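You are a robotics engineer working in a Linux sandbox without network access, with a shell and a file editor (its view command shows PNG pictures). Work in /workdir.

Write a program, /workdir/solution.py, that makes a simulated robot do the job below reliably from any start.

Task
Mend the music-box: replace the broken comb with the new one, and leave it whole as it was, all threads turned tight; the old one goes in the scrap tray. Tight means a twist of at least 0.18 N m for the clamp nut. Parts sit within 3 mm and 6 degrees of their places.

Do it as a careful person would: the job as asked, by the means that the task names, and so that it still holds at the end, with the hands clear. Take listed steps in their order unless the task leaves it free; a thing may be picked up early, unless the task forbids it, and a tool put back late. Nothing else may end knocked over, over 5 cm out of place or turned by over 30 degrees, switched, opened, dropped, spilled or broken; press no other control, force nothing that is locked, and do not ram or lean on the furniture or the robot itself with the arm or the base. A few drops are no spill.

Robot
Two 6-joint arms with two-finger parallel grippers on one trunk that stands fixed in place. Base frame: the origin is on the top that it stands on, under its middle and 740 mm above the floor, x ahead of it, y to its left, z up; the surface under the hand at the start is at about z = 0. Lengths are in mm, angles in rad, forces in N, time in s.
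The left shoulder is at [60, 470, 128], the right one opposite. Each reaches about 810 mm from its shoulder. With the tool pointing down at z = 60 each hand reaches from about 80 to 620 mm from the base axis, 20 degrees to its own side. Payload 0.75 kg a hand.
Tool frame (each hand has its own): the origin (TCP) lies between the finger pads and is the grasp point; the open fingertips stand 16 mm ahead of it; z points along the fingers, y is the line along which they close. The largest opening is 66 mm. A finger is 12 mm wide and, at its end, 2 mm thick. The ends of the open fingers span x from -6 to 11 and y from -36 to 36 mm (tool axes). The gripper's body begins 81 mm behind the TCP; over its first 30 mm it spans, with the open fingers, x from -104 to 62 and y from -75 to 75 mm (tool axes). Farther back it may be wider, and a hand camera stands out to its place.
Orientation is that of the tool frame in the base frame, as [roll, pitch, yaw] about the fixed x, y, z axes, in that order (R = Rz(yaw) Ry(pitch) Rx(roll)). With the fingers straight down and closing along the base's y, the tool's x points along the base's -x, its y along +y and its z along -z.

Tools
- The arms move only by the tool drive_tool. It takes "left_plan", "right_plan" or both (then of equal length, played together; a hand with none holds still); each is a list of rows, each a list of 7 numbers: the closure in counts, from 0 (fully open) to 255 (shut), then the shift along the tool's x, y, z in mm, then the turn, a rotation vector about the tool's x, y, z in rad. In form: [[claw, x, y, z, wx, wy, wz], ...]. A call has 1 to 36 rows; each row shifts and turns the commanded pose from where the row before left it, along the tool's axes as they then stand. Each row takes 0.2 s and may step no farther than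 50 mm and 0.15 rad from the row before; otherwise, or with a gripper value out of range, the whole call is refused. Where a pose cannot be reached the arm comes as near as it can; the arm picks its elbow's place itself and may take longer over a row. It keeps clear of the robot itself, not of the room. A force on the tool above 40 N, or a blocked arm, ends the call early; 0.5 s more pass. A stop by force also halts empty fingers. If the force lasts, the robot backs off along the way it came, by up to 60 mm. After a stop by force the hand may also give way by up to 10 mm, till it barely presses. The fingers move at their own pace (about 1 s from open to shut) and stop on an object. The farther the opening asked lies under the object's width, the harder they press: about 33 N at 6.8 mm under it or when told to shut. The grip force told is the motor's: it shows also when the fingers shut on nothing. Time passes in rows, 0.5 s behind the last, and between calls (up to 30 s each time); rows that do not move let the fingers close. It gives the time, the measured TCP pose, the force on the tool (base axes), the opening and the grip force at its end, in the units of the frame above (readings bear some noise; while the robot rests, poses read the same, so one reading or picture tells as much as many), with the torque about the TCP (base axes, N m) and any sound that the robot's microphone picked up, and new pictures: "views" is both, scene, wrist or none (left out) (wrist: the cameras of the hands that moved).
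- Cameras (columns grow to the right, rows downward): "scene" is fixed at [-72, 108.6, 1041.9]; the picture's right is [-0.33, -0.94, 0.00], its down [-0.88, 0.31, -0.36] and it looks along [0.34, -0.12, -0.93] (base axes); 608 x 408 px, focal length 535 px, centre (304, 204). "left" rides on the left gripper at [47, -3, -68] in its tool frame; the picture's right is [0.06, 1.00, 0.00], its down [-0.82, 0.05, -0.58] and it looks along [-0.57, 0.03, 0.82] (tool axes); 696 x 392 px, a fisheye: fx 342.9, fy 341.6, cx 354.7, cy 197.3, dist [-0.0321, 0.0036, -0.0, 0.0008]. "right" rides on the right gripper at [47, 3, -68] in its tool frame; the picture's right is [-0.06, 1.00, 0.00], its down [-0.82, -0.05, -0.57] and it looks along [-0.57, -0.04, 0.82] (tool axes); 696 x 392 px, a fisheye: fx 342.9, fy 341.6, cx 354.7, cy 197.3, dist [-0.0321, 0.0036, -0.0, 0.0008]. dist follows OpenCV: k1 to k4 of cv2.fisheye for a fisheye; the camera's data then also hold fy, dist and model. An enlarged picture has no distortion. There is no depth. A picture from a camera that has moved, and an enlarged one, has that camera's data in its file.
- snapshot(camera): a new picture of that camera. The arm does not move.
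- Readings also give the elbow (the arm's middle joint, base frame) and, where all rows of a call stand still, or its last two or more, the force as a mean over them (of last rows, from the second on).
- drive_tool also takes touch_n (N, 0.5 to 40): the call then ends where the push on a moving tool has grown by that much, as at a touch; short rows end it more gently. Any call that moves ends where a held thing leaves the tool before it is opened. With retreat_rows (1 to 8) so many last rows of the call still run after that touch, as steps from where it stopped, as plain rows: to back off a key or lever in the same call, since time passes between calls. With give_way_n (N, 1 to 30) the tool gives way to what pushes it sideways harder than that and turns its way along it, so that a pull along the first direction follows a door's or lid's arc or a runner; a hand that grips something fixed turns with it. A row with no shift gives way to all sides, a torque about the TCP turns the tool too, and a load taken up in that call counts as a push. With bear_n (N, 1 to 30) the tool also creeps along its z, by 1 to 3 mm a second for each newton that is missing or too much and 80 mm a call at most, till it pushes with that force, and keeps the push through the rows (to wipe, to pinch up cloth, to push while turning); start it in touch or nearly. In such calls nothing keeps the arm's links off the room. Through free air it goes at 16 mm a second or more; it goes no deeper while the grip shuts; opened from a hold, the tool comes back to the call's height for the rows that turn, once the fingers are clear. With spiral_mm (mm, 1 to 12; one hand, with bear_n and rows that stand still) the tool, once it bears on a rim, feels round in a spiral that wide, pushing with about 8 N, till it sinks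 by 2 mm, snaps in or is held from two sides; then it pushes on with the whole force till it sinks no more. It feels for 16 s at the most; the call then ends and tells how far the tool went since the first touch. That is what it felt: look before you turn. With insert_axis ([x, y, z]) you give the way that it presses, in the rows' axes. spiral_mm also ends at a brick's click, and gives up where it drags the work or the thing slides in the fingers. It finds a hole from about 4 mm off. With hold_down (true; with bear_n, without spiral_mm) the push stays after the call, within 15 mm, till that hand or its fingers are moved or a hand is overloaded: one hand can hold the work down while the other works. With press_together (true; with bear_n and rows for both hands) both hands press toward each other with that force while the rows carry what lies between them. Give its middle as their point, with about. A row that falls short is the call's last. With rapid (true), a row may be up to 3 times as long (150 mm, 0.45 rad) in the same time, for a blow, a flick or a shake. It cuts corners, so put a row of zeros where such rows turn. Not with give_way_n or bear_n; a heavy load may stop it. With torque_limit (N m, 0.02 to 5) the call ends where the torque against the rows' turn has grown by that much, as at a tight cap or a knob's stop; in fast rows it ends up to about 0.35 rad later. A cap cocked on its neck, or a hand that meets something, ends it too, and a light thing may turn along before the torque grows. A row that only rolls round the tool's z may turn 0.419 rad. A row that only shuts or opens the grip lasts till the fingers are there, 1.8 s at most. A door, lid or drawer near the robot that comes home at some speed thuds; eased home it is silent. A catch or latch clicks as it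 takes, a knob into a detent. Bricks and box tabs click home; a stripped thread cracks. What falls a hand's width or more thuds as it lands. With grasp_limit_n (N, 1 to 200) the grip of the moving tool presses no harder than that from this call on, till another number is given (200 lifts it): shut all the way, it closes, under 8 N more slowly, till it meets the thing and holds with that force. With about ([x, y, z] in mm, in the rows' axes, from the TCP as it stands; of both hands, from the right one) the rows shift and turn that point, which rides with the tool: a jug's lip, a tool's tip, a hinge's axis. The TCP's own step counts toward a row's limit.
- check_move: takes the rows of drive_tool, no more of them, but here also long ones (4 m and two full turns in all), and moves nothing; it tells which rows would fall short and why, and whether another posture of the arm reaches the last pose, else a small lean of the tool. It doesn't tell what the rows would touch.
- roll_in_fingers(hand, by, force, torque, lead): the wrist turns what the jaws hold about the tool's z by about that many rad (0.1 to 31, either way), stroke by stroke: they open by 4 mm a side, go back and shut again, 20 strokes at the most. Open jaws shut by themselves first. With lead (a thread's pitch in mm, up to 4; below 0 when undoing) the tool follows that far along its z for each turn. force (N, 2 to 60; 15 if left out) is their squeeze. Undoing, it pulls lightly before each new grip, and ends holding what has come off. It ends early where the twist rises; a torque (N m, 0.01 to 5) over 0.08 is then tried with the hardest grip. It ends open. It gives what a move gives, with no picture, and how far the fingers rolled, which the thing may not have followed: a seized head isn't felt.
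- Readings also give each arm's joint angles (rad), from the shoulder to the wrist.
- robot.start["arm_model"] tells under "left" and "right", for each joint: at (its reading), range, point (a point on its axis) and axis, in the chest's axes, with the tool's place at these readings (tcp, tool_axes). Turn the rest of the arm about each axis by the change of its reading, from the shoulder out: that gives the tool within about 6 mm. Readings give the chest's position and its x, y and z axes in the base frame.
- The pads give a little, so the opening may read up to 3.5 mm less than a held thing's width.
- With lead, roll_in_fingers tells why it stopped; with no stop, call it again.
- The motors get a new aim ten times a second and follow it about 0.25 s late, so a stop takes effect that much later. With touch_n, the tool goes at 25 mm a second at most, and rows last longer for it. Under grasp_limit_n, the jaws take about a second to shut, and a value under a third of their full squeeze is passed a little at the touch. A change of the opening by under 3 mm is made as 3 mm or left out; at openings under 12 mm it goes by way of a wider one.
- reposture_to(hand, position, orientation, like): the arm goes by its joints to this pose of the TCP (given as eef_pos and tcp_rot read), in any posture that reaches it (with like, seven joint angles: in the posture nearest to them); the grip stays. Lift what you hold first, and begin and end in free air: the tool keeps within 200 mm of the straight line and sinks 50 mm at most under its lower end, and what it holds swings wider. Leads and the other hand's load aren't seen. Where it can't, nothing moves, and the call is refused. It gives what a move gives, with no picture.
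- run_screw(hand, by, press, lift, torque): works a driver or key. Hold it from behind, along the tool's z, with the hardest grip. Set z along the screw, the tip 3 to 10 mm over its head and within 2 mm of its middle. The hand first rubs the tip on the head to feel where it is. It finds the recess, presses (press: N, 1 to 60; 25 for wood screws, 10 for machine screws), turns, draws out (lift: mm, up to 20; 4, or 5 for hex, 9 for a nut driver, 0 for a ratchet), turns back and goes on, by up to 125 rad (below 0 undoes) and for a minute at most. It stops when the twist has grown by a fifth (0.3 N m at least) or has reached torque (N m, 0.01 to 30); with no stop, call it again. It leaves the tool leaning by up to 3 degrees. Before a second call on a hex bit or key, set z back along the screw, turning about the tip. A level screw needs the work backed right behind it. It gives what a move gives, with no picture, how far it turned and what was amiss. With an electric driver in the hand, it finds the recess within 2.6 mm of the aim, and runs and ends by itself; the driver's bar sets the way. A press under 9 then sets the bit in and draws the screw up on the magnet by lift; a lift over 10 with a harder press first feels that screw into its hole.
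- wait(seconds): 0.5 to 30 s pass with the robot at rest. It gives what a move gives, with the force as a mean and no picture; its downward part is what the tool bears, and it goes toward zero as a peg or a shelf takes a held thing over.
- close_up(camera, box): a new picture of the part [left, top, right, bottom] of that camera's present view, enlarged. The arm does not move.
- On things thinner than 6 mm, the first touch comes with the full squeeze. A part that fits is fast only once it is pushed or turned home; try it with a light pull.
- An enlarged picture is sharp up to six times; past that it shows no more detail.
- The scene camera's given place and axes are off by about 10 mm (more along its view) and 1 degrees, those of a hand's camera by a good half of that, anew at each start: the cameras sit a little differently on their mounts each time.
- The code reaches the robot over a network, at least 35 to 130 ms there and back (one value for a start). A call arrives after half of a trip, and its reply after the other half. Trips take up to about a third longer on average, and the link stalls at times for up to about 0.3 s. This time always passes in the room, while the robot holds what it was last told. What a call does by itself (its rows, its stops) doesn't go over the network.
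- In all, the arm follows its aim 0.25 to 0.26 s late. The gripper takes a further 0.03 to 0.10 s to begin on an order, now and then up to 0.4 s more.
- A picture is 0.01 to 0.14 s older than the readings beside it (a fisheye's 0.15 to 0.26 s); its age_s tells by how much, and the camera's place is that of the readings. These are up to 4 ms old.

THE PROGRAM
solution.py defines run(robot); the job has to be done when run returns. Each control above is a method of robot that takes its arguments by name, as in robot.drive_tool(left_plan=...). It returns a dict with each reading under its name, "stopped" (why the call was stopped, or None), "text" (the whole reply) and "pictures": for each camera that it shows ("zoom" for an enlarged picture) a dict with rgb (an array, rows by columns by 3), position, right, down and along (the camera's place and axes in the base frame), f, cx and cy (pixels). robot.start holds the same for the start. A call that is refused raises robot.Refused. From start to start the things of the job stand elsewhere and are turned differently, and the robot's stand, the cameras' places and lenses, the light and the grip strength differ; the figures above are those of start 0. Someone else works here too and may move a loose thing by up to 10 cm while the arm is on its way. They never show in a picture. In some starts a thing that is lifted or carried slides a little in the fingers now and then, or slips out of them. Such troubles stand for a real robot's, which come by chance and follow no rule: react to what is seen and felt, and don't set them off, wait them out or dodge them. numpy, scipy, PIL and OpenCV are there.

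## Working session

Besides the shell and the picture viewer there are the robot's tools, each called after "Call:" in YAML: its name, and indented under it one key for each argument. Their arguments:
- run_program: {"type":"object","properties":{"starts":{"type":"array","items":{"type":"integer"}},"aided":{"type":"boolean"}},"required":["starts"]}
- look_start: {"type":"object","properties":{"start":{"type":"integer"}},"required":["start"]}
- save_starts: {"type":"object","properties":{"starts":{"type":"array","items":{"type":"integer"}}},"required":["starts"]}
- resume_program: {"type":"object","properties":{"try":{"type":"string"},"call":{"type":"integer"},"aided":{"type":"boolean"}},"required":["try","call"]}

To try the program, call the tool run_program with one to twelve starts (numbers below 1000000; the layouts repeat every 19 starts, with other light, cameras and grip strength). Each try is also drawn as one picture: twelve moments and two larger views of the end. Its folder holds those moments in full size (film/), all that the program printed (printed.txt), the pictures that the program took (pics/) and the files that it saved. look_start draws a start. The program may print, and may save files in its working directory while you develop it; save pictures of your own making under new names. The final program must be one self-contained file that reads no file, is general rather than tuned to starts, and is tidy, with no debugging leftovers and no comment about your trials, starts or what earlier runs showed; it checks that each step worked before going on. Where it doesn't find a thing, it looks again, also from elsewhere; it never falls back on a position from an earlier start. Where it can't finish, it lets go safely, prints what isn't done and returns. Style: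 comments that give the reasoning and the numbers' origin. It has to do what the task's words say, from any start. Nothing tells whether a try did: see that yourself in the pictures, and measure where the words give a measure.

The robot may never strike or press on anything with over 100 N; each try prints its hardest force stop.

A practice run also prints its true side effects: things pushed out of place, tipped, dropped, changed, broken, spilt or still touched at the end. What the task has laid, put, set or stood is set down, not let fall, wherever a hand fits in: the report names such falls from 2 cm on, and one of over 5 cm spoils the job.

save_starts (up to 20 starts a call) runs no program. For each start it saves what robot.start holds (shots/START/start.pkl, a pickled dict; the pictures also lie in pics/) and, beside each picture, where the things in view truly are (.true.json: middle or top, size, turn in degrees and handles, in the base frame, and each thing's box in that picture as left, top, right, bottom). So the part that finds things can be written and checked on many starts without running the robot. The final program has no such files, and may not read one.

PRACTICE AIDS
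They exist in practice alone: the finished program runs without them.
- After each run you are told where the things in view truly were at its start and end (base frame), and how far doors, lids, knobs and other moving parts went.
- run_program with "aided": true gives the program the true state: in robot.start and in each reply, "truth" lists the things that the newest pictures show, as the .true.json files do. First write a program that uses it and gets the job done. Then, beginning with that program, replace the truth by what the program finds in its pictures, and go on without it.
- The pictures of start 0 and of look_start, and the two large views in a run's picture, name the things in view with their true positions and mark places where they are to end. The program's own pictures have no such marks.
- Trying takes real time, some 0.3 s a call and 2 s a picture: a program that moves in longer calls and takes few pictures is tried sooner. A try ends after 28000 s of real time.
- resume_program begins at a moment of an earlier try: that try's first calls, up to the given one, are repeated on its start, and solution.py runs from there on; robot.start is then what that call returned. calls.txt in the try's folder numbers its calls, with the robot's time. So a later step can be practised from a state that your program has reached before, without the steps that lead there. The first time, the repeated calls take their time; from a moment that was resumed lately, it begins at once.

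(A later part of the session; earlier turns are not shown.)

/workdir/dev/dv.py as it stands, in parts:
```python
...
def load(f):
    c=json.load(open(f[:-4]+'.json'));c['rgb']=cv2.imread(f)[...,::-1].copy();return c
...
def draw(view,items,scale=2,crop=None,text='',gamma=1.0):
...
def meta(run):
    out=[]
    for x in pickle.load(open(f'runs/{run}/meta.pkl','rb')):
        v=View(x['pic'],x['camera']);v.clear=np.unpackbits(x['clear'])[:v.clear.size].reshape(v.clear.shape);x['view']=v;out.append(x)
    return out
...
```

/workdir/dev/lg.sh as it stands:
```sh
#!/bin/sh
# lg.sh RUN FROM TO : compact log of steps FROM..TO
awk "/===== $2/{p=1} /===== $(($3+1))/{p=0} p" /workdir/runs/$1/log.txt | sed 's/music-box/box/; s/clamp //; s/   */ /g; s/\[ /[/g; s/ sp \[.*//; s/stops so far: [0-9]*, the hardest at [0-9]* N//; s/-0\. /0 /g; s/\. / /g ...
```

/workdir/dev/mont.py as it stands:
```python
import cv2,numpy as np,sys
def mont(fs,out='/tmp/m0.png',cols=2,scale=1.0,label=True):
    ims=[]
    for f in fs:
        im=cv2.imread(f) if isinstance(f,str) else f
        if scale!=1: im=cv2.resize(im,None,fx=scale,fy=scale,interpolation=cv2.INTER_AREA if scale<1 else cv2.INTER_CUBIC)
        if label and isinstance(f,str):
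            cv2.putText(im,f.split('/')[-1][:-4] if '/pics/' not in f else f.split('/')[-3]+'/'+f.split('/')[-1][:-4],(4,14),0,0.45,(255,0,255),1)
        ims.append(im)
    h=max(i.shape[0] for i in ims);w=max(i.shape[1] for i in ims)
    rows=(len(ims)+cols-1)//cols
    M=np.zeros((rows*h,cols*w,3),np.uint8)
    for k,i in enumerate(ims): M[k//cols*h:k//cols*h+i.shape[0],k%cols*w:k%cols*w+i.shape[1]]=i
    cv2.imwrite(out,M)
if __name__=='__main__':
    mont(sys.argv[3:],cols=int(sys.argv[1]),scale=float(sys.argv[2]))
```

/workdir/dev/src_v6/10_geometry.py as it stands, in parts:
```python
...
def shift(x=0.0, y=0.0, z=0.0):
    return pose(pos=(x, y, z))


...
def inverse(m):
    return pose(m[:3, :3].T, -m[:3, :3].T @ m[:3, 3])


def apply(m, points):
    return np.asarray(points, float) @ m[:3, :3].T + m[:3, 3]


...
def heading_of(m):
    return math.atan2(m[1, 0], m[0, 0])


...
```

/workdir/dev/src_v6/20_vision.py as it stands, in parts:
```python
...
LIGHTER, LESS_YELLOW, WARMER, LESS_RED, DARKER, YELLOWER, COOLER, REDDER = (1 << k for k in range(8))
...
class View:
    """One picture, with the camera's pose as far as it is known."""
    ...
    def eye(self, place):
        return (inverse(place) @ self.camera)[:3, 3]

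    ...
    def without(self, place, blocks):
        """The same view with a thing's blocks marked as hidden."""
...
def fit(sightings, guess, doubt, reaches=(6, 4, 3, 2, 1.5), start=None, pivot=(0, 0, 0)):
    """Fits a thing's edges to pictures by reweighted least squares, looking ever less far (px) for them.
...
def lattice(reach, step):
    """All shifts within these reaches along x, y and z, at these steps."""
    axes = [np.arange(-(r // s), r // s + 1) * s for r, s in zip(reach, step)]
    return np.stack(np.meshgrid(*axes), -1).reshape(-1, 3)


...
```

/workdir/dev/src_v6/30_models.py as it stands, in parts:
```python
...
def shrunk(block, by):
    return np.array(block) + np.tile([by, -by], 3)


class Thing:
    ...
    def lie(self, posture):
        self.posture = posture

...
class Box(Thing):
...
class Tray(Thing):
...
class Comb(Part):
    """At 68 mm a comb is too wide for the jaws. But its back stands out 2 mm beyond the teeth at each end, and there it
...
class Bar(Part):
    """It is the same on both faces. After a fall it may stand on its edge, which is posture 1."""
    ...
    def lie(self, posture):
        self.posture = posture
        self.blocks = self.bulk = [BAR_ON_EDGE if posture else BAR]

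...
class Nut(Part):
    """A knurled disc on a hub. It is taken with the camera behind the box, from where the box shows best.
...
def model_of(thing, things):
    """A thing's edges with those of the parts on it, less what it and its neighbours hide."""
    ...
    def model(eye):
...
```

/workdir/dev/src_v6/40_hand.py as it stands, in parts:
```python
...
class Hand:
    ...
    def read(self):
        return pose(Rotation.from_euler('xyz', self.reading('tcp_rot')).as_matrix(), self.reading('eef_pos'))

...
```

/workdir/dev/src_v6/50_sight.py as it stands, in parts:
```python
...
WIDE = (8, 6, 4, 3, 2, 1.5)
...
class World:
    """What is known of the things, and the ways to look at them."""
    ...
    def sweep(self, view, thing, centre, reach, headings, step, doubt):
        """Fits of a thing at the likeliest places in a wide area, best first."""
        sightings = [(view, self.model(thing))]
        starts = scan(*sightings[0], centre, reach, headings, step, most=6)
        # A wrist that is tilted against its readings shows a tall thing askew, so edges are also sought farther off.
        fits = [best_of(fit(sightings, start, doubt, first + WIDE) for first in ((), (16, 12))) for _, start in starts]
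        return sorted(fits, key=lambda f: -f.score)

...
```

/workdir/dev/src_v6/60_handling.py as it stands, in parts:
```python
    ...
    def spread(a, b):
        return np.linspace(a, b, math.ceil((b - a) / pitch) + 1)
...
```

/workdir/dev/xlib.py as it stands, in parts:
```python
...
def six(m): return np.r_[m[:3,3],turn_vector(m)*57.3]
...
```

View /tmp/m0.png

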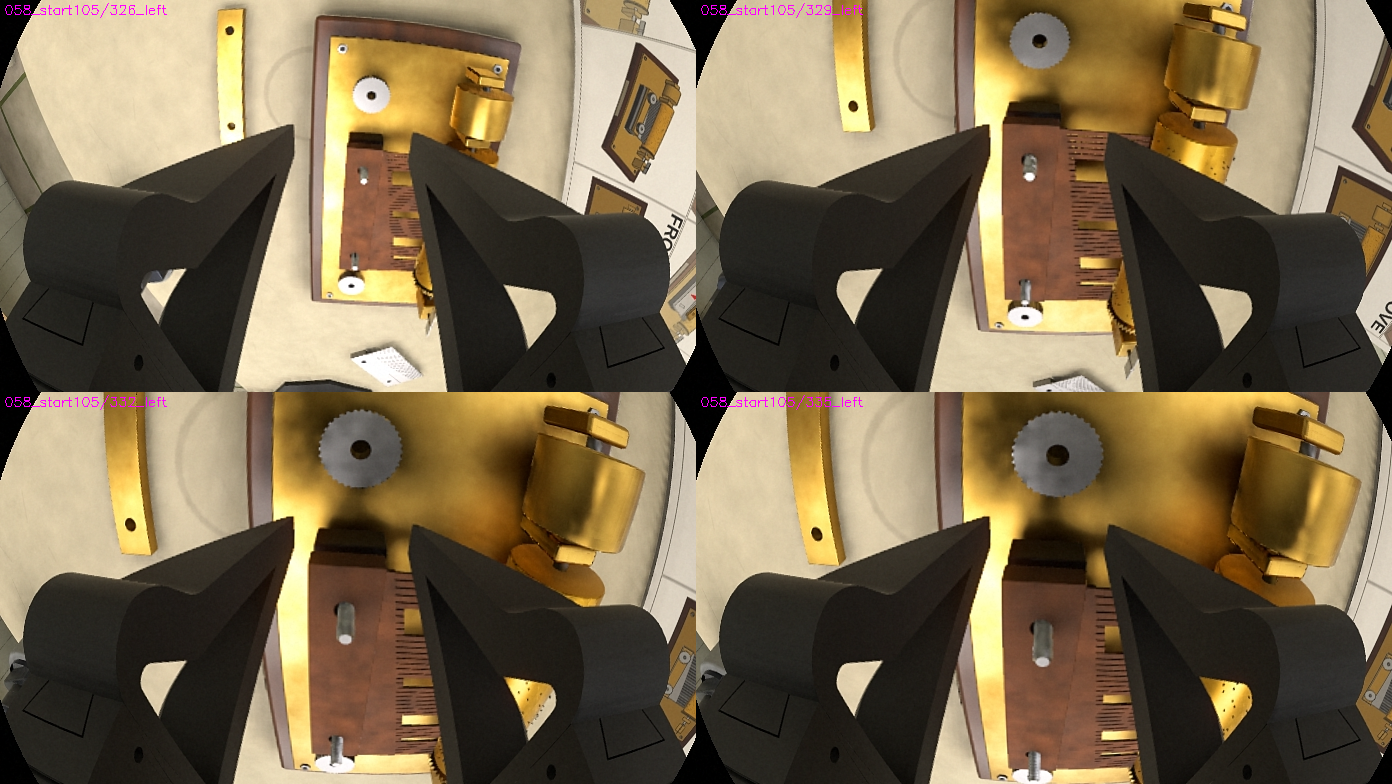

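```bash
cd /workdir && awk '$2>668 && $2<692 && /snapshot/' runs/058_start105/calls.txt; python dev/mont.py 2 1 $(awk '$2>668 && $2<686 && /snapshot/{printf "runs/058_start105/pics/%03d_left.png ",$1}' runs/058_start105/calls.txt); cat dev/dv.py | head -40; cat src/20_vision.py
```

```text
452 671.7 s snapshot
455 676.4 s snapshot
458 680.3 s snapshot
461 685.0 s snapshot
464 689.7 s snapshot
import sys,glob,pickle,json
sys.path.insert(0,'/workdir/dev')
for _f in sorted(glob.glob('/workdir/src/*.py')): exec(compile(open(_f).read(),_f,'exec'))
from mont import mont
np.set_printoptions(precision=2,suppress=True,linewidth=200)
def load(f):
    c=json.load(open(f[:-4]+'.json'));c['rgb']=cv2.imread(f)[...,::-1].copy();return c
def metas():
    for f in sorted(glob.glob('runs/009_start*/meta.pkl')):
        yield int(f.split('start')[1].split('/')[0]),pickle.load(open(f,'rb'))
def draw(view,items,scale=2,crop=None,text='',gamma=1.0):
    im=view.picture['rgb'][...,::-1].copy()
    if gamma!=1: im=(255*(im/255.)**gamma).astype(np.uint8)
    im[view.clear==0]=im[view.clear==0]*.8+np.array([40,0,0])
    im=cv2.resize(im,None,fx=scale,fy=scale,interpolation=cv2.INTER_CUBIC)
    for model,place in items:
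        e=model(view.eye(place))
        if not len(e): continue
        at,n=view.trace(place,e);off,fd=view.find_edges(at,n,e.kind,1.5);sh=view.shows(at)
        for u,o,f,s in zip(at,off,fd,sh):
            if s: cv2.circle(im,tuple(int(round(v*16)) for v in (u+.5)*scale-.5),int(16*max(1,scale*.6)),(0,255,0) if f and abs(o)<1 else (255,0,255),-1,cv2.LINE_AA,4)
    if crop: im=im[int(crop[1]*scale):int(crop[3]*scale),int(crop[0]*scale):int(crop[2]*scale)].copy()
    cv2.putText(im,text,(4,16),0,.5,(255,0,0),2)
    return im
def true_place(T,name,k=0):
    t=T[name][k];return flat(t['centre'][0],t['centre'][1],math.radians(t['yaw']),t['foot_top_z'][0])
def meta(run):
    out=[]
    for x in pickle.load(open(f'runs/{run}/meta.pkl','rb')):
        v=View(x['pic'],x['camera']);v.clear=np.unpackbits(x['clear'])[:v.clear.size].reshape(v.clear.shape);x['view']=v;out.append(x)
    return out
def six(m): return np.r_[m[:3,3],turn_vector(m)*57.3]
def mkthings(comb='old',bar=True,nuts=(-1,1),parked=()):
    box=Thing('box',box_edges,[BED,*WORKS]);box.local=np.eye(4);T=[box]
    if comb:
        c=Thing('comb',functools.partial(comb_edges,LESS_RED|DARKER if comb=='old' else WARMER|DARKER),[COMB_BACK,COMB_TEETH]);c.give(box,COMB_SEAT);T.append(c)
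    if bar:
        c=Thing('bar',bar_edges,[BAR]);c.give(box,BAR_SEAT);T.append(c)
    for e in nuts:
        c=Thing('nut',nut_edges,[NUT]);c.give(box,NUT_SEATS[e]);T.append(c)


# ---------------------------------------------------------------- pictures and edge fitting

# What changes from the inside of an edge to its outside. Kinds can be combined with |.
LIGHTER, LESS_YELLOW, WARMER, LESS_RED, DARKER, YELLOWER, COOLER, REDDER = (1 << k for k in range(8))
ANY = 255


class Edges:
    """Points on a thing's edges, in its own frame, each with a direction out of the thing across that edge."""

    def __init__(self, points=(), along=(), out=(), kind=(), weight=()):
        self.points, self.along, self.out = (np.reshape(a, (-1, 3)).astype(float) for a in (points, along, out))
        self.kind = np.array(kind, int)
        self.weight = np.array(weight, float)

    def columns(self):
        return self.points, self.along, self.out, self.kind, self.weight

    def __len__(self):
        return len(self.kind)

    def __add__(self, other):
        return Edges(*(np.concatenate(pair) for pair in zip(self.columns(), other.columns())))

    def __getitem__(self, chosen):
        return Edges(*(column[chosen] for column in self.columns()))

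    def moved(self, m, trust=1.0):
        return Edges(apply(m, self.points), self.along @ m[:3, :3].T, self.out @ m[:3, :3].T, self.kind, trust * self.weight)


def line(a, b, out, kind, pitch=4.0, weight=1.0):
    a, b = np.array(a, float), np.array(b, float)
    n = max(1, int(round(np.linalg.norm(b - a) / pitch)))
    part = (np.arange(n)[:, None] + 0.5) / n
    return Edges(a + (b - a) * part, [unit(b - a)] * n, [out] * n, [kind] * n, [weight] * n)


def ring(x, y, z, radius, kind, n=24, weight=1.0):
    angle = np.arange(n) * 2 * math.pi / n
    out = np.column_stack([np.cos(angle), np.sin(angle), np.zeros(n)])
    return Edges([x, y, z] + radius * out, np.cross([0, 0, 1], out), out, [kind] * n, [weight] * n)


def upright(x, y, z0, z1, radius, eye, kind, pitch=2.0, weight=1.0):
    """The two sides of an upright rod."""
    side = unit([y - eye[1], eye[0] - x, 0])
    return sum((line([x, y, z0] + radius * out, [x, y, z1] + radius * out, out, kind, pitch, weight) for out in (side, -side)), Edges())


def outline(block, eye, kind, pitch=4.0, weight=1.0, rounding=0.0, top=False):
    """The outline of a block (x0, x1, y0, y1, z0, z1) seen from above, or with top the rim of its top face.

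    A side that faces the eye ends in its lower edge, any other in its upper one.
    """
    edges = Edges()
    margin = rounding + 1.0
    for axis in (0, 1):
        other = 1 - axis
        for sign, place in ((-1, block[2 * axis]), (1, block[2 * axis + 1])):
            lower = (eye[axis] - place) * sign > 0 and not top
            a, out = np.zeros(3), np.zeros(3)
            out[axis] = sign
            a[axis] = place - sign * rounding
            a[2] = block[4] + rounding if lower else block[5] - rounding
            sight = a - eye
            sight[other] = 0
            across = unit(out - unit(sight) * (out @ unit(sight)))
            a += rounding * across
            b = a.copy()
            a[other], b[other] = block[2 * other] + margin, block[2 * other + 1] - margin
            edges += line(a, b, across, kind, pitch, weight)
    return edges


def behind(points, eye, blocks):
    """Which points a block hides from the eye (slab test along each line of sight)."""
    hidden = np.zeros(len(points), bool)
    sight = eye - points
    sight = np.where(np.abs(sight) < 1e-9, 1e-9, sight)
    for block in blocks:
        a, b = (np.array(block[0::2]) - points) / sight, (np.array(block[1::2]) - points) / sight
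        enter, leave = np.minimum(a, b).max(1), np.maximum(a, b).min(1)
        hidden |= (enter < leave) & (leave > 0.01) & (enter < 1)
    return hidden


def clarity(step, kind):
    """From 0 to 1: how clearly these steps in a picture's layers are those of edges of these kinds."""
    best = np.zeros(step.shape[:-1], np.float32)
    for k in range(8):
        wanted = kind & (1 << k) > 0
        if np.any(wanted):
            best = np.maximum(best, step[..., k % 4] * np.float32(wanted if k < 4 else -1 * wanted))
    return np.minimum(best, 1)


class View:
    """One picture, with the camera's pose as far as it is known."""

    def __init__(self, picture, camera=None):
        self.picture = picture
        if camera is None:
            axes = np.column_stack([picture['right'], picture['down'], picture['along']])
            camera = pose(Rotation.from_matrix(axes).as_matrix(), picture['position'])
        self.camera = camera
        self.smooth(0.7)
        self.clear = np.zeros(self.rgb.shape[:2], np.uint8)
        self.clear[3:-3, 3:-3] = 1
        if picture.get('model') == 'fisheye':
            # The lens leaves the picture's corners black.
            rows, columns = np.indices(self.clear.shape)
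            self.clear[np.hypot(columns - picture['cx'], rows - picture['cy']) > 335] = 0

    def smooth(self, blur):
        self.rgb = cv2.GaussianBlur(self.picture['rgb'].astype(np.float32), (0, 0), blur)
        r, g, b = cv2.split(self.rgb)
        total = r + g + b + 30
        # One layer for each kind of edge, scaled so that a step of 1 is a clear one.
        self.layers = cv2.merge([np.log(total) / 0.2, (b - g) / total / 0.08, (r - b) / total / 0.08, (g - r) / total / 0.08])
        return self

    def pixels(self, points):
        """Where points in the camera's frame fall in the picture."""
        c = self.picture
        if c.get('model') == 'fisheye':
            radius = np.hypot(points[..., 0], points[..., 1]) + 1e-9
            angle = np.minimum(np.arctan2(radius, points[..., 2]), 1.5)
            scale = angle * np.polyval([*c['dist'][::-1], 1], angle ** 2) / radius
        else:
            scale = 1 / np.maximum(points[..., 2], 1e-3)
        return np.stack([c['cx'] + c['f'] * scale * points[..., 0],
                         c['cy'] + c.get('fy', c['f']) * scale * points[..., 1]], -1)

    def sights(self, pixels):
        """The lines of sight through pixels, in the camera's frame."""
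        c = self.picture
        xy = (np.asarray(pixels, float) - [c['cx'], c['cy']]) / [c['f'], c.get('fy', c['f'])]
        if c.get('model') != 'fisheye':
            return unit(np.concatenate([xy, np.ones_like(xy[..., :1])], -1))
        bent = np.linalg.norm(xy, axis=-1, keepdims=True)
        angle = bent
        for _ in range(8):
            angle = bent / np.polyval([*c['dist'][::-1], 1], angle ** 2)
        return np.concatenate([unit(xy) * np.sin(angle), np.cos(angle)], -1)

    def seen(self, place, points):
        return self.pixels(apply(inverse(self.camera) @ place, points))

    def eye(self, place):
        return (inverse(place) @ self.camera)[:3, 3]

    @staticmethod
    def sample(image, pixels, nearest=False):
        grid = pixels.reshape(len(pixels), -1, 2).astype(np.float32)
        values = cv2.remap(image, grid, None, cv2.INTER_NEAREST if nearest else cv2.INTER_LINEAR)
        return values.reshape(pixels.shape[:-1] + image.shape[2:])

    def shade(self, place, points):
        """What most of these points of a thing look like.

        On the layers' scale, steel has a warmth of 1.1 at the most and the other things 2.2 or more. Of that warmth,
        yellow makes up nothing on the tray, 0.3 to 0.4 on rust and over 0.6 on brass.
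        """
        pixels = self.seen(place, points)
        shown = self.shows(pixels)
        if not shown.any():
            return None
        _, blue, warmth, _ = np.median(self.sample(self.layers, pixels)[shown], 0)
        return 'steel' if warmth < 1.5 else 'red' if -blue < 0.2 * warmth else 'rust' if -blue < 0.52 * warmth else 'brass'

    def shows(self, pixels):
        return self.sample(self.clear, pixels, nearest=True) > 0

    def cover(self, polygon, margin):
        """Marks a part of the picture as hidden."""
        corners = [np.round(np.clip(polygon, -3000, 3000)).astype(np.int32)]
        cv2.fillPoly(self.clear, corners, 0)
        cv2.polylines(self.clear, corners, True, 0, 2 * margin + 1)

    def copy(self):
        view = copy.copy(self)
        view.clear = self.clear.copy()
        return view

    def without(self, place, blocks):
        """The same view with a thing's blocks marked as hidden."""
        view = self.copy()
        for block in blocks:
            # The fisheye bends straight edges, so a long block is covered piece by piece.
            cuts = np.linspace(block[0], block[1], 5)
            for piece in zip(cuts, cuts[1:]):
                corners = self.seen(place, list(itertools.product(piece, block[2:4], block[4:])))
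                view.cover(cv2.convexHull(corners.astype(np.float32))[:, 0], 4)
        return view

    def visible(self, place, model):
        edges = model(self.eye(place))
        return edges[self.shows(self.seen(place, edges.points))] if len(edges) else edges

    def trace(self, place, edges):
        """The edge points' pixels and the outward normals there."""
        at = self.seen(place, edges.points)
        along = unit(self.seen(place, edges.points + 0.1 * edges.along) - at)
        normal = np.stack([-along[:, 1], along[:, 0]], -1)
        outward = self.seen(place, edges.points + 0.1 * edges.out) - at
        return at, normal * np.sign((normal * outward).sum(-1, keepdims=True))

    def contrast(self, at, normal, kind, span):
        step = self.sample(self.layers, at + span * normal) - self.sample(self.layers, at - span * normal)
        return clarity(step, np.reshape(kind, (-1,) + (1,) * (at.ndim - 2)))

    def find_edges(self, at, normal, kind, reach):
        """How far along its normal each point's edge lies (px), and whether one was found."""
        offsets = np.arange(-reach - 1, reach + 1.01, 0.5)
        grid = at[:, None] + offsets[None, :, None] * normal[:, None]
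        normals = normal[:, None]
        slope = np.linalg.norm(self.sample(self.rgb, grid + 0.75 * normals) - self.sample(self.rgb, grid - 0.75 * normals), axis=-1)
        peak = np.zeros_like(slope, bool)
        peak[:, 2:-2] = (slope[:, 2:-2] >= slope[:, 1:-3]) & (slope[:, 2:-2] > slope[:, 3:-1])
        # A slope of 7 grey levels stands out of the grain; among clear edges the nearer one is preferred.
        worth = self.contrast(grid, normals, kind, 2.0) * peak * (slope > 7) * self.shows(grid)
        best = (worth * slope ** 0.5 * np.exp(-0.5 * (offsets / reach) ** 2)).argmax(1).clip(2, len(offsets) - 3)
        rows = np.arange(len(at))
        before, here, after = (slope[rows, best + k] for k in (-1, 0, 1))
        fine = np.clip(0.25 * (before - after) / np.minimum(before - 2 * here + after, -1e-6), -0.3, 0.3)
        return offsets[best] + fine, worth[rows, best] > 0.35


class Fit:
    """A thing's pose as fitted to pictures; share is the part of its visible edge points that were found."""

    def __init__(self, place, share=0.0, count=0, spread=(math.inf,) * 6):
        self.place, self.share, self.count, self.spread = place, share, count, np.array(spread)

    @property
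    def score(self):
        """The share, marked down where little of the thing is in view."""
        return self.share * self.count / (self.count + 12)


def fit(sightings, guess, doubt, reaches=(6, 4, 3, 2, 1.5), start=None, pivot=(0, 0, 0)):
    """Fits a thing's edges to pictures by reweighted least squares, looking ever less far (px) for them.

    sightings are pairs of a view and a model; model(eye) gives the edges seen from that point. doubt is how far
    the guess may be off: shifts along the thing's own axes, and turns about them at the pivot.
    """
    doubt = np.array(doubt, float)
    nudges = np.diag([0.01] * 3 + [1e-4] * 3)
    place = guess if start is None else start
    there = shift(*pivot)
    back = inverse(there)
    for reach in reaches:
        rows = []
        for view, model in sightings:
            edges = view.visible(place, model)
            if len(edges):
                at, normal = view.trace(place, edges)
                slopes = [((view.seen(place @ there @ twist(n) @ back, edges.points) - at) * normal).sum(1) / n.sum() for n in nudges]
                rows.append(np.column_stack([*view.find_edges(at, normal, edges.kind, reach), edges.weight, *slopes]))
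        if sum(map(len, rows)) < 8:
            return Fit(place)
        rows = np.concatenate(rows)
        offset, found, worth, slopes = rows[:, 0], rows[:, 1], rows[:, 2], rows[:, 3:]
        away = as_twist(inverse(guess @ there) @ place @ there)
        miss = offset
        for _ in range(5):
            # An edge point is good to about 0.7 px; one that lies far off the others belongs to something else.
            weight = worth * found / (1 + (miss / (0.35 * reach)) ** 2) ** 2 / 0.7 ** 2
            normal_matrix = slopes.T @ (weight[:, None] * slopes) + np.diag(doubt ** -2)
            step = np.linalg.solve(normal_matrix, slopes.T @ (weight * offset) - away / doubt ** 2)
            miss = offset - slopes @ step
        place = place @ there @ twist(step) @ back
    good = found * (np.abs(miss) < reach / 1.5)
    return Fit(place, worth @ good / worth.sum(), int(good.sum()), np.sqrt(np.diag(np.linalg.inv(normal_matrix))))


def search(view, model, guess, shifts, span, most=3):
    """The likeliest places of a thing, best first, among these shifts of the guess along its own axes."""
    edges = model(view.eye(guess))
    if not len(edges):
        return []
    normal = view.trace(guess, edges)[1]
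    at = view.seen(guess, edges.points[:, None] + shifts[None])
    weight = view.shows(at) * edges.weight[:, None]
    score = (view.contrast(at, normal[:, None], edges.kind, span) * weight).sum(0) / (weight.sum(0) + 20)
    best = []
    for _ in range(most):
        k = score.argmax()
        best.append((score[k], guess @ shift(*shifts[k])))
        score[np.linalg.norm(shifts - shifts[k], axis=1) < 4] = -1
    return best


def lattice(reach, step):
    """All shifts within these reaches along x, y and z, at these steps."""
    axes = [np.arange(-(r // s), r // s + 1) * s for r, s in zip(reach, step)]
    return np.stack(np.meshgrid(*axes), -1).reshape(-1, 3)


def scan(view, model, centre, reach, headings, step, most=4):
    """The likeliest level places of a thing within reach of a point, at these headings, best first.

    The picture is redrawn as seen from above, once for each height at which the thing has edges. Moving the thing
    is then the same as sliding these maps.
    """
    eye = view.camera[:3, 3]
    slope, rung = (eye - centre)[:2] / (eye - centre)[2], 1.4 * step
    turns = [flat(*centre[:2], heading, centre[2]) for heading in headings]
    outlines = [model(apply(inverse(place), eye)).moved(pose(place[:3, :3])) for place in turns]
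    outlines = [edges[::len(edges) // 200 + 1] for edges in outlines]
    inner = np.ceil(np.broadcast_to(reach, 2) / step).astype(int)
    rim = int(max(np.abs(edges.points[:, :2]).max() for edges in outlines) / step) + 1
    xs, ys = np.meshgrid(*(centre[k] + step * np.arange(-inner[k] - rim, inner[k] + rim + 1) for k in (0, 1)), indexing='ij')

    @functools.cache
    def redrawn(height):
        pixels = view.seen(np.eye(4), np.stack([xs, ys, np.full_like(xs, centre[2] + height)], -1))
        return view.sample(view.layers, pixels), cv2.erode(view.shows(pixels).astype(np.float32), np.ones((3, 3)))

    @functools.cache
    def edge_map(height, way, kind):
        layers, shown = redrawn(height)
        return clarity(np.roll(layers, (-way[0], -way[1]), (0, 1)) - np.roll(layers, way, (0, 1)), kind) * shown

    found = []
    for place, edges in zip(turns, outlines):
        total, weights = np.zeros((2, *(2 * inner + 1)), np.float32)
        cells = np.round(edges.points[:, :2] / step).astype(int) + rim
        along, out = (v[:, :2] - v[:, 2:] * slope for v in (edges.along, edges.out))
        across = unit(along[:, ::-1] * [1, -1])
        ways = np.round(1.6 * across * np.sign((across * out).sum(1, keepdims=True))).astype(int)
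        for (i, j), z, way, kind, weight in zip(cells, np.round(edges.points[:, 2] / rung) * rung, ways, edges.kind, edges.weight):
            window = np.s_[i:i + total.shape[0], j:j + total.shape[1]]
            total += weight * edge_map(z, tuple(way), kind)[window]
            weights += weight * redrawn(z)[1][window]
        # A thing that is mostly out of sight counts for less.
        score = total / (0.8 * weights + 0.2 * edges.weight.sum())
        peaks = np.argwhere(score == cv2.dilate(score, np.ones((7, 7))))
        for cell in peaks[np.argsort(-score[tuple(peaks.T)])[:most]]:
            found.append((score[tuple(cell)], shift(*(cell - inner) * step) @ place))
    best = []
    for score, place in sorted(found, key=lambda f: -f[0]):
        if len(best) < most and all(np.linalg.norm(as_twist(inverse(other) @ place) / np.repeat([4 * step, 0.2], 3)) > 1 for _, other in best):
            best.append((score, place))
    return best[ WARN:0@0.008] global loadsave.cpp:275 findDecoder imread_('runs/058_start105/pics/452_left.png'): can't open/read file: check file path/integrity
[ WARN:0@0.008] global loadsave.cpp:275 findDecoder imread_('runs/058_start105/pics/455_left.png'): can't open/read file: check file path/integrity
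[ WARN:0@0.008] global loadsave.cpp:275 findDecoder imread_('runs/058_start105/pics/458_left.png'): can't open/read file: check file path/integrity
[ WARN:0@0.008] global loadsave.cpp:275 findDecoder imread_('runs/058_start105/pics/461_left.png'): can't open/read file: check file path/integrity
Traceback (most recent call last):
  File "/workdir/dev/mont.py", line 16, in <module>
    mont(sys.argv[3:],cols=int(sys.argv[1]),scale=float(sys.argv[2]))
    ~~~~^^^^^^^^^^^^^^^^^^^^^^^^^^^^^^^^^^^^^^^^^^^^^^^^^^^^^^^^^^^^^
  File "/workdir/dev/mont.py", line 10, in mont
    h=max(i.shape[0] for i in ims);w=max(i.shape[1] for i in ims)
  File "/workdir/dev/mont.py", line 10, in <genexpr>
    h=max(i.shape[0] for i in ims);w=max(i.shape[1] for i in ims)
          ^^^^^^^
AttributeError: 'NoneType' object has no attribute 'shape'
```

View /tmp/m0.png

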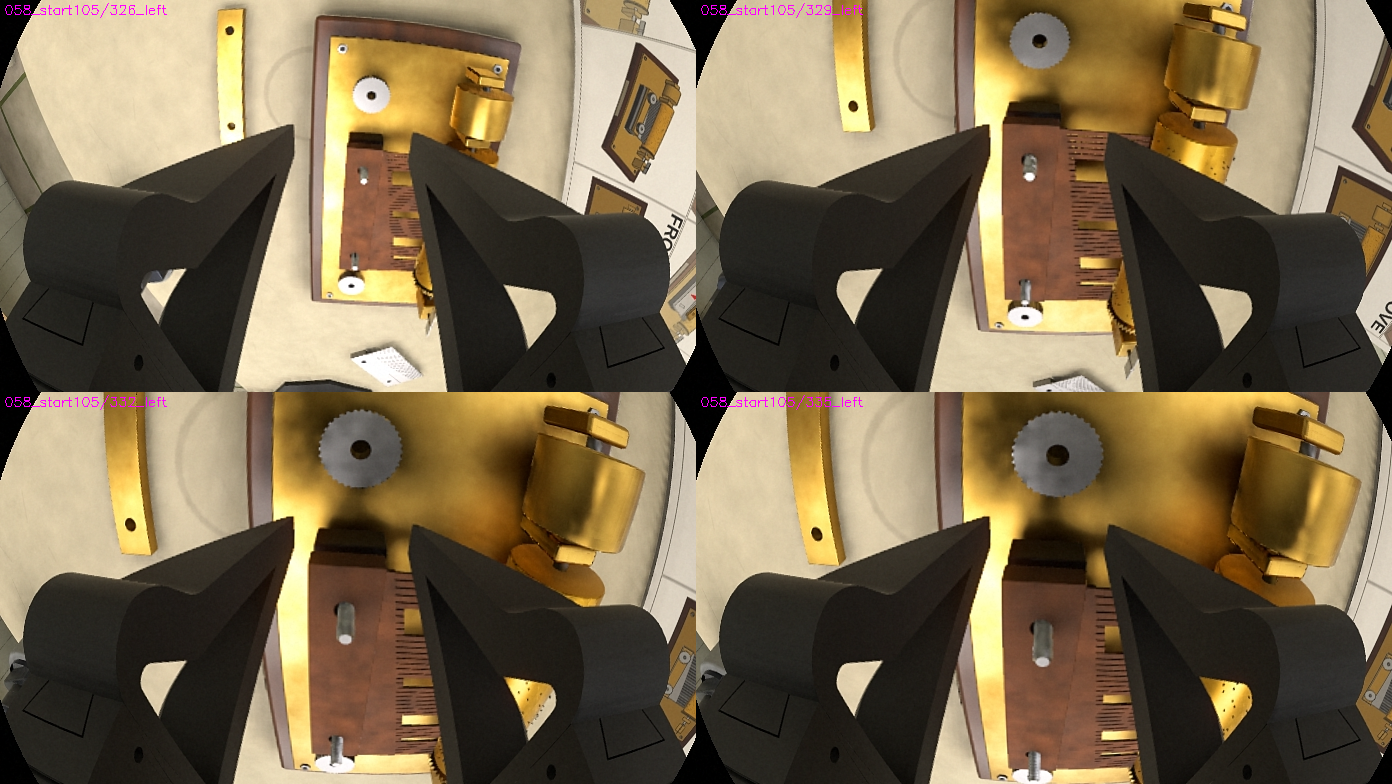

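```bash
cd /workdir && cat > dev/one.py <<'P'
exec(open('/workdir/dev/dv.py').read())
def some(run,ks):
    M=pickle.load(open(f'runs/{run}/meta.pkl','rb'));out=[]
    for k in ks:
        x=M[k];v=View(x['pic'],x['camera']);v.clear=np.unpackbits(x['clear'])[:v.clear.size].reshape(v.clear.shape);x['view']=v;out.append(x)
    return out
class FH:
    def __init__(s,tool): s.place=s.tool=tool
def things_of(x):
    box,tray=Box(),Tray();T=[box,tray,Comb('broken comb','rust',LESS_RED|DARKER),Comb('new comb','steel',WARMER|DARKER),Bar(),Nut(-1),Nut(1)]
    W={None:None,'tray':tray,'box':box,'left':FH(x['tool']),'right':FH(x['tool'])}
    for t,(h,l,s,g,*e) in zip(T,x['things']):
        t.holder=W[h];t.local=l
        if e and isinstance(t,Part): t.lie(e[0])
    return T
if __name__=='__main__':
    ims=[]
    for k,x in zip(sys.argv[2:],some(sys.argv[1],list(map(int,sys.argv[2:])))):
        T=things_of(x)
        ims.append(draw(x['view'],[(model_of(T[i],T),p) for i,p,s in x['fits']],1,text=f"#{k} "+' '.join(f'{s:.2f}' for _,_,s in x['fits'])))
    mont(ims,cols=2)
P
python dev/one.py 058_start105 93 94 95 100
```

```text
(no output)
```

View /tmp/m0.png

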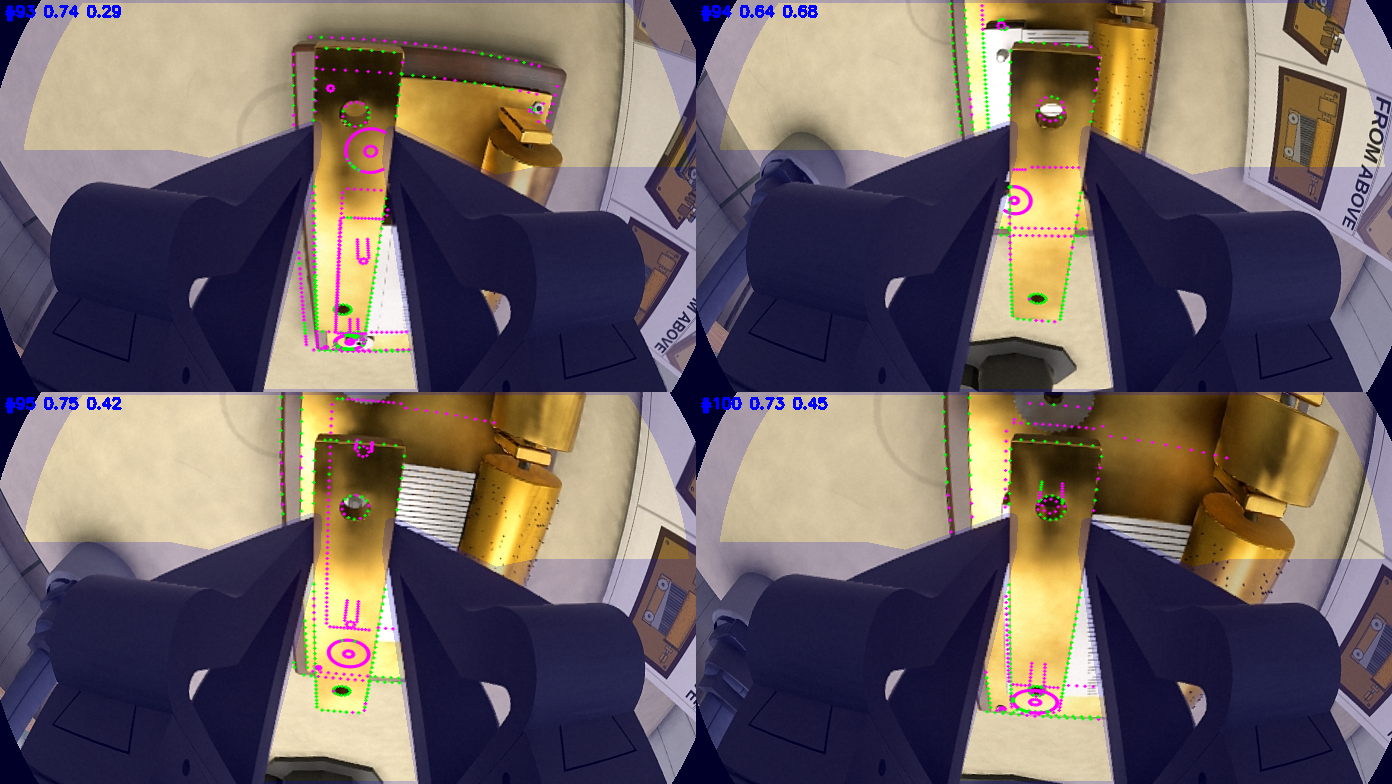

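```bash
cd /workdir && grep -E "#(93|94|95|100) .*see" runs/058_start105/log.txt | cut -c1-200; cat > /tmp/t1.py <<'P'
__name__='x'
exec(open('/workdir/dev/one.py').read())
x,y=some('058_start105',[93,94])
for x in (x,y):
    T=things_of(x);box=T[0];bar=T[4]
    view=x['view'].without(x['tool']@bar.local,[shrunk(b,-1.5) for b in bar.blocks])
    W=World.__new__(World);W.things=T
    guess=box.place
    fits=W.sweep(view,box,guess[:3,3],130,heading_of(guess)+np.radians(range(-40,41,5)),3.0,[20,20,12,.035,.035,.1])
    for f in fits[:4]:
        print(round(f.score,2),f.count,round(f.count/len(W.model(box)(view.eye(f.place))),2),six(inverse(guess)@f.place),f.spread[:3])
    print()
P
python /tmp/t1.py
echo; grep -h -A4 -E "see . music-box 0\.[0-3]" runs/05[58]_*/log.txt | grep -E "see . music-box 0\.[0-3]" | cut -c1-150
```

```text
  #93 t=672 see l music-box 0.29 n=73 d [ -9.6 -11.3   3.    0.7  -0.3  -0.4] tcp [-130.   -48.1  125. ] sp [0.29 0.91 0.63]
  #94 t=676 see l music-box 0.68 n=65 d [ 13.5 -10.5 -16.3  -0.5   1.3  -3.7] tcp [-11.9  -8.4 186.2] sp [2.57 0.98 4.19]
  #95 t=680 see l music-box 0.42 n=27 d [ 4.6 -0.3  1.8 -0.3 -1.   0.4] tcp [-21.5 -35.9 115.9] sp [0.64 0.92 2.02]
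  #100 t=707 see l music-box 0.45 n=34 d [ 1.2 -0.3  0.7  0.1 -0.  -0. ] tcp [-25.7 -35.5  74.5] sp [0.41 0.4  0.97]
0.35 82 0.13 [ 5.43 21.24  0.37 -1.84  2.25  0.05] [0.26 0.32 0.37]
0.32 79 0.13 [ 3.78  8.53  0.6  -1.26  1.18 -0.76] [0.18 0.26 0.26]
0.25 61 0.1 [-1.7  62.01  7.71 -2.87  4.5   1.73] [0.3  0.47 0.44]
0.2 34 0.05 [-133.23   90.95   -1.06   -1.08    1.62  -36.27] [1.36 0.59 1.18]

0.65 68 0.12 [11.09  8.57 -4.48 -1.9  -1.13  3.7 ] [0.87 0.57 2.13]
0.59 63 0.11 [-12.39  13.57  18.45   0.59  -1.84   3.89] [1.32 1.09 3.87]
0.46 51 0.09 [-96.08   4.46   4.17  -3.47   0.37   3.34] [1.18 0.44 1.82]
0.28 38 0.06 [-37.24  83.1   -8.16  -4.97   0.21  25.43] [1.53 0.44 1.47]


  #68 t=546 see l music-box 0.28 n=98 d [-0.4 -0.1  0.5  0.2  0.1  0.2] tcp [-58.2 -32.1  67.8] sp [0.19 0.09 0.28]
  #69 t=551 see l music-box 0.25 n=67 d [-0.7  0.5  0.2 -0.  -0.2  0.5] tcp [-51.4 -38.6  88.3] sp [0.31 0.14 0.39]
  #74 t=568 see l music-box 0.39 n=144 d [-2.5  1.1  0.7 -0.4 -0.9  0.1] tcp [-23.6 -19.4 207.3] sp [0.6  0.62 0.93]
  #55 t=485 see r music-box 0.34 n=59 d [ 6.  13.3 -0.5  0.8  2.2  2.6] tcp [128.9 -22.4 116.3] sp [0.51 1.39 0.66]
  #69 t=564 see l music-box 0.34 n=101 d [-2.1  4.  -2.3  0.1 -0.4 -3.3] tcp [-124.1  -33.5  116.2] sp [0.21 0.69 0.52]
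  #93 t=672 see l music-box 0.29 n=73 d [ -9.6 -11.3   3.    0.7  -0.3  -0.4] tcp [-130.   -48.1  125. ] sp [0.29 0.91 0.63]
  #140 t=904 see r music-box 0.17 n=38 d [ 2.6 -6.5 -1.7 -0.8 -1.9  2. ] tcp [-14.5   4.1 198.4] sp [1.39 1.94 1.01]
  #163 t=1024 see r music-box 0.25 n=54 d [ 7.1  1.2  0.5 -0.7  0.4  1.9] tcp [-12.5  10.8 188.9] sp [1.23 1.56 0.87]
  #164 t=1029 see r music-box 0.22 n=52 d [ 4.2 -2.7  1.5  2.3 -0.3  2.4] tcp [  8.6  13.9 168. ] sp [0.77 0.66 0.35]
  #78 t=605 see l music-box 0.37 n=35 d [ 1.8  0.2 -1.   0.3  0.3 -1.5] tcp [-22.4 -33.4  92.2] sp [0.21 0.92 0.93]
```

```bash
cd /workdir && cat > /tmp/t1.py <<'P'
__name__='x'
exec(open('/workdir/dev/one.py').read())
ims=[]
for run,k in (('058_start105',93),):
  for x in some(run,[k]):
    T=things_of(x);box=T[0];bar=T[4]
    view=x['view'].without(x['tool']@bar.local,[shrunk(b,-1.5) for b in bar.blocks])
    W=World.__new__(World);W.things=T
    guess=box.place
    fits=W.sweep(view,box,guess[:3,3],130,heading_of(guess)+np.radians(range(-40,41,5)),3.0,[20,20,12,.035,.035,.1])
    ims.append(draw(view,[(W.model(box),fits[0].place)],2,text=f'{fits[0].score:.2f}'))
    best=[]
    for s in lattice((18,30,18),(6,6,6)):
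        f=fit([(view,W.model(box))],guess,[20,20,12,.05,.05,.1],WIDE,guess@shift(*s),apply(inverse(guess),x['tool'][:3,3]))
        best.append(f)
    best.sort(key=lambda f:-f.score)
    for f in best[:40:4]: print(round(f.score,2),f.count,six(inverse(guess)@f.place),apply(inverse(f.place),x['tool'][:3,3]))
    ims.append(draw(view,[(W.model(box),best[0].place)],2,text=f'{best[0].score:.2f}'))
mont(ims,cols=1)
P
python /tmp/t1.py; sh dev/lg.sh 058_start105 5 5 | tail -8; sh dev/lg.sh 058_start105 3 3 | tail -8
```

```text
0.57 95 [10.76 15.37 -6.73  0.39 -0.15  2.86] [-133.25  -44.74  129.39]
0.57 114 [ 8.83 17.8  -3.75 -0.35  0.65  1.8 ] [-132.32  -51.31  123.92]
0.44 113 [ 22.82  19.65 -10.86  -2.06   1.49   0.46] [-147.06  -60.01  126.98]
0.41 105 [-1.71 16.62  5.44 -0.59  2.7   2.24] [-126.05  -49.85  110.25]
0.39 90 [ 6.59 19.95 -1.12 -2.55  1.93  0.48] [-131.51  -61.04  116.12]
0.37 85 [ 6.63 20.27 -1.64 -2.38  1.65  0.34] [-130.85  -61.37  117.46]
0.37 80 [11.4   5.51 -7.65 -0.46 -0.18  2.65] [-133.24  -37.27  129.73]
0.36 86 [ 6.6  20.08 -1.27 -2.21  1.78  0.45] [-131.2   -60.56  116.98]
0.35 87 [ 4.66 10.95  0.11 -0.74  1.2   0.29] [-127.83  -48.71  118.6 ]
0.35 81 [ 8.65 10.41 -4.45 -1.13  0.35  0.33] [-130.09  -48.99  124.7 ]
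 #86 t=632 see r box 0.77 n=96 d [-0.2 0.6 -0.4 -0.4 0.1 -0.1] tcp [64.1 -36.1 59.7]
 holes new comb [1.46 -0.71 0.69 1.46 -0.55 0.15] F [2.7 7 2.2] T [-0.35 0.09 -0.01] z 59.7
 let go new comb [-2.79 -0.13 -0.22] F [1.8 3.2 1.4] T [-0.15 0.01 -0.01] z 59.9
 let go new comb [1.26 -0.04 1.38] F [6 12.7 -2.3] T [-0.09 0.03 0.01] z 58.4
 let go new comb [1.09 -0.09 -2.33] F [0.5 1.7 -6.8] T [0.03 -0.05 0.01] z 62.1
 gone new comb [1.57 0.39 -32.52] F [0 -0.2 -7 ] T [0.19 -0.11 0.03] z 92.3
 #87 t=639 see r box 0.63 n=344 d [0.1 -0.5 0.8 0.4 -0.3 0.2] tcp [66.5 -36.6 94.1]
 #87 t=639 part r new comb 0.80 n=73 [0.1 -0.9 -0.8 0.5 0.8 0.1]
 #30 t=358 held l bar 0.60 n=75 [-1.3 -0.5 -3.5 -2.2 0 -0.5] gap 21.3
 [225 drive_tool] stopped in row 36 (left hand): TOUCH; CP now lies on the row's line, as far along as the tool got
 set down bar [1.63] F [0 -3.6 1.3] T [0.2 0.18 0.08] z 23.1
 let go bar [0.29 -0.1 0.09] F [1.4 -6.4 0.7] T [0.28 0.12 0.06] z 23.0
 let go bar [0.3 -1.54 -0.62] F [1.3 -5.1 -6.3] T [-0.13 -0.08 -0.05] z 23.6
 let go bar [1.6 -1.42 -2.85] F [-0.2 0.5 -7.6] T [-0.36 -0.03 0.01] z 25.8
 gone bar [0.56 2.43 -32.34] F [0.2 -0.4 -7.9] T [-0.25 -0.13 -0.06] z 55.5
 #31 t=376 see l bar 0.79 n=105 d [0.4 -1 1.3 0.6 1.7 -0.3] tcp [-26.3 -1.9 57.3]
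```

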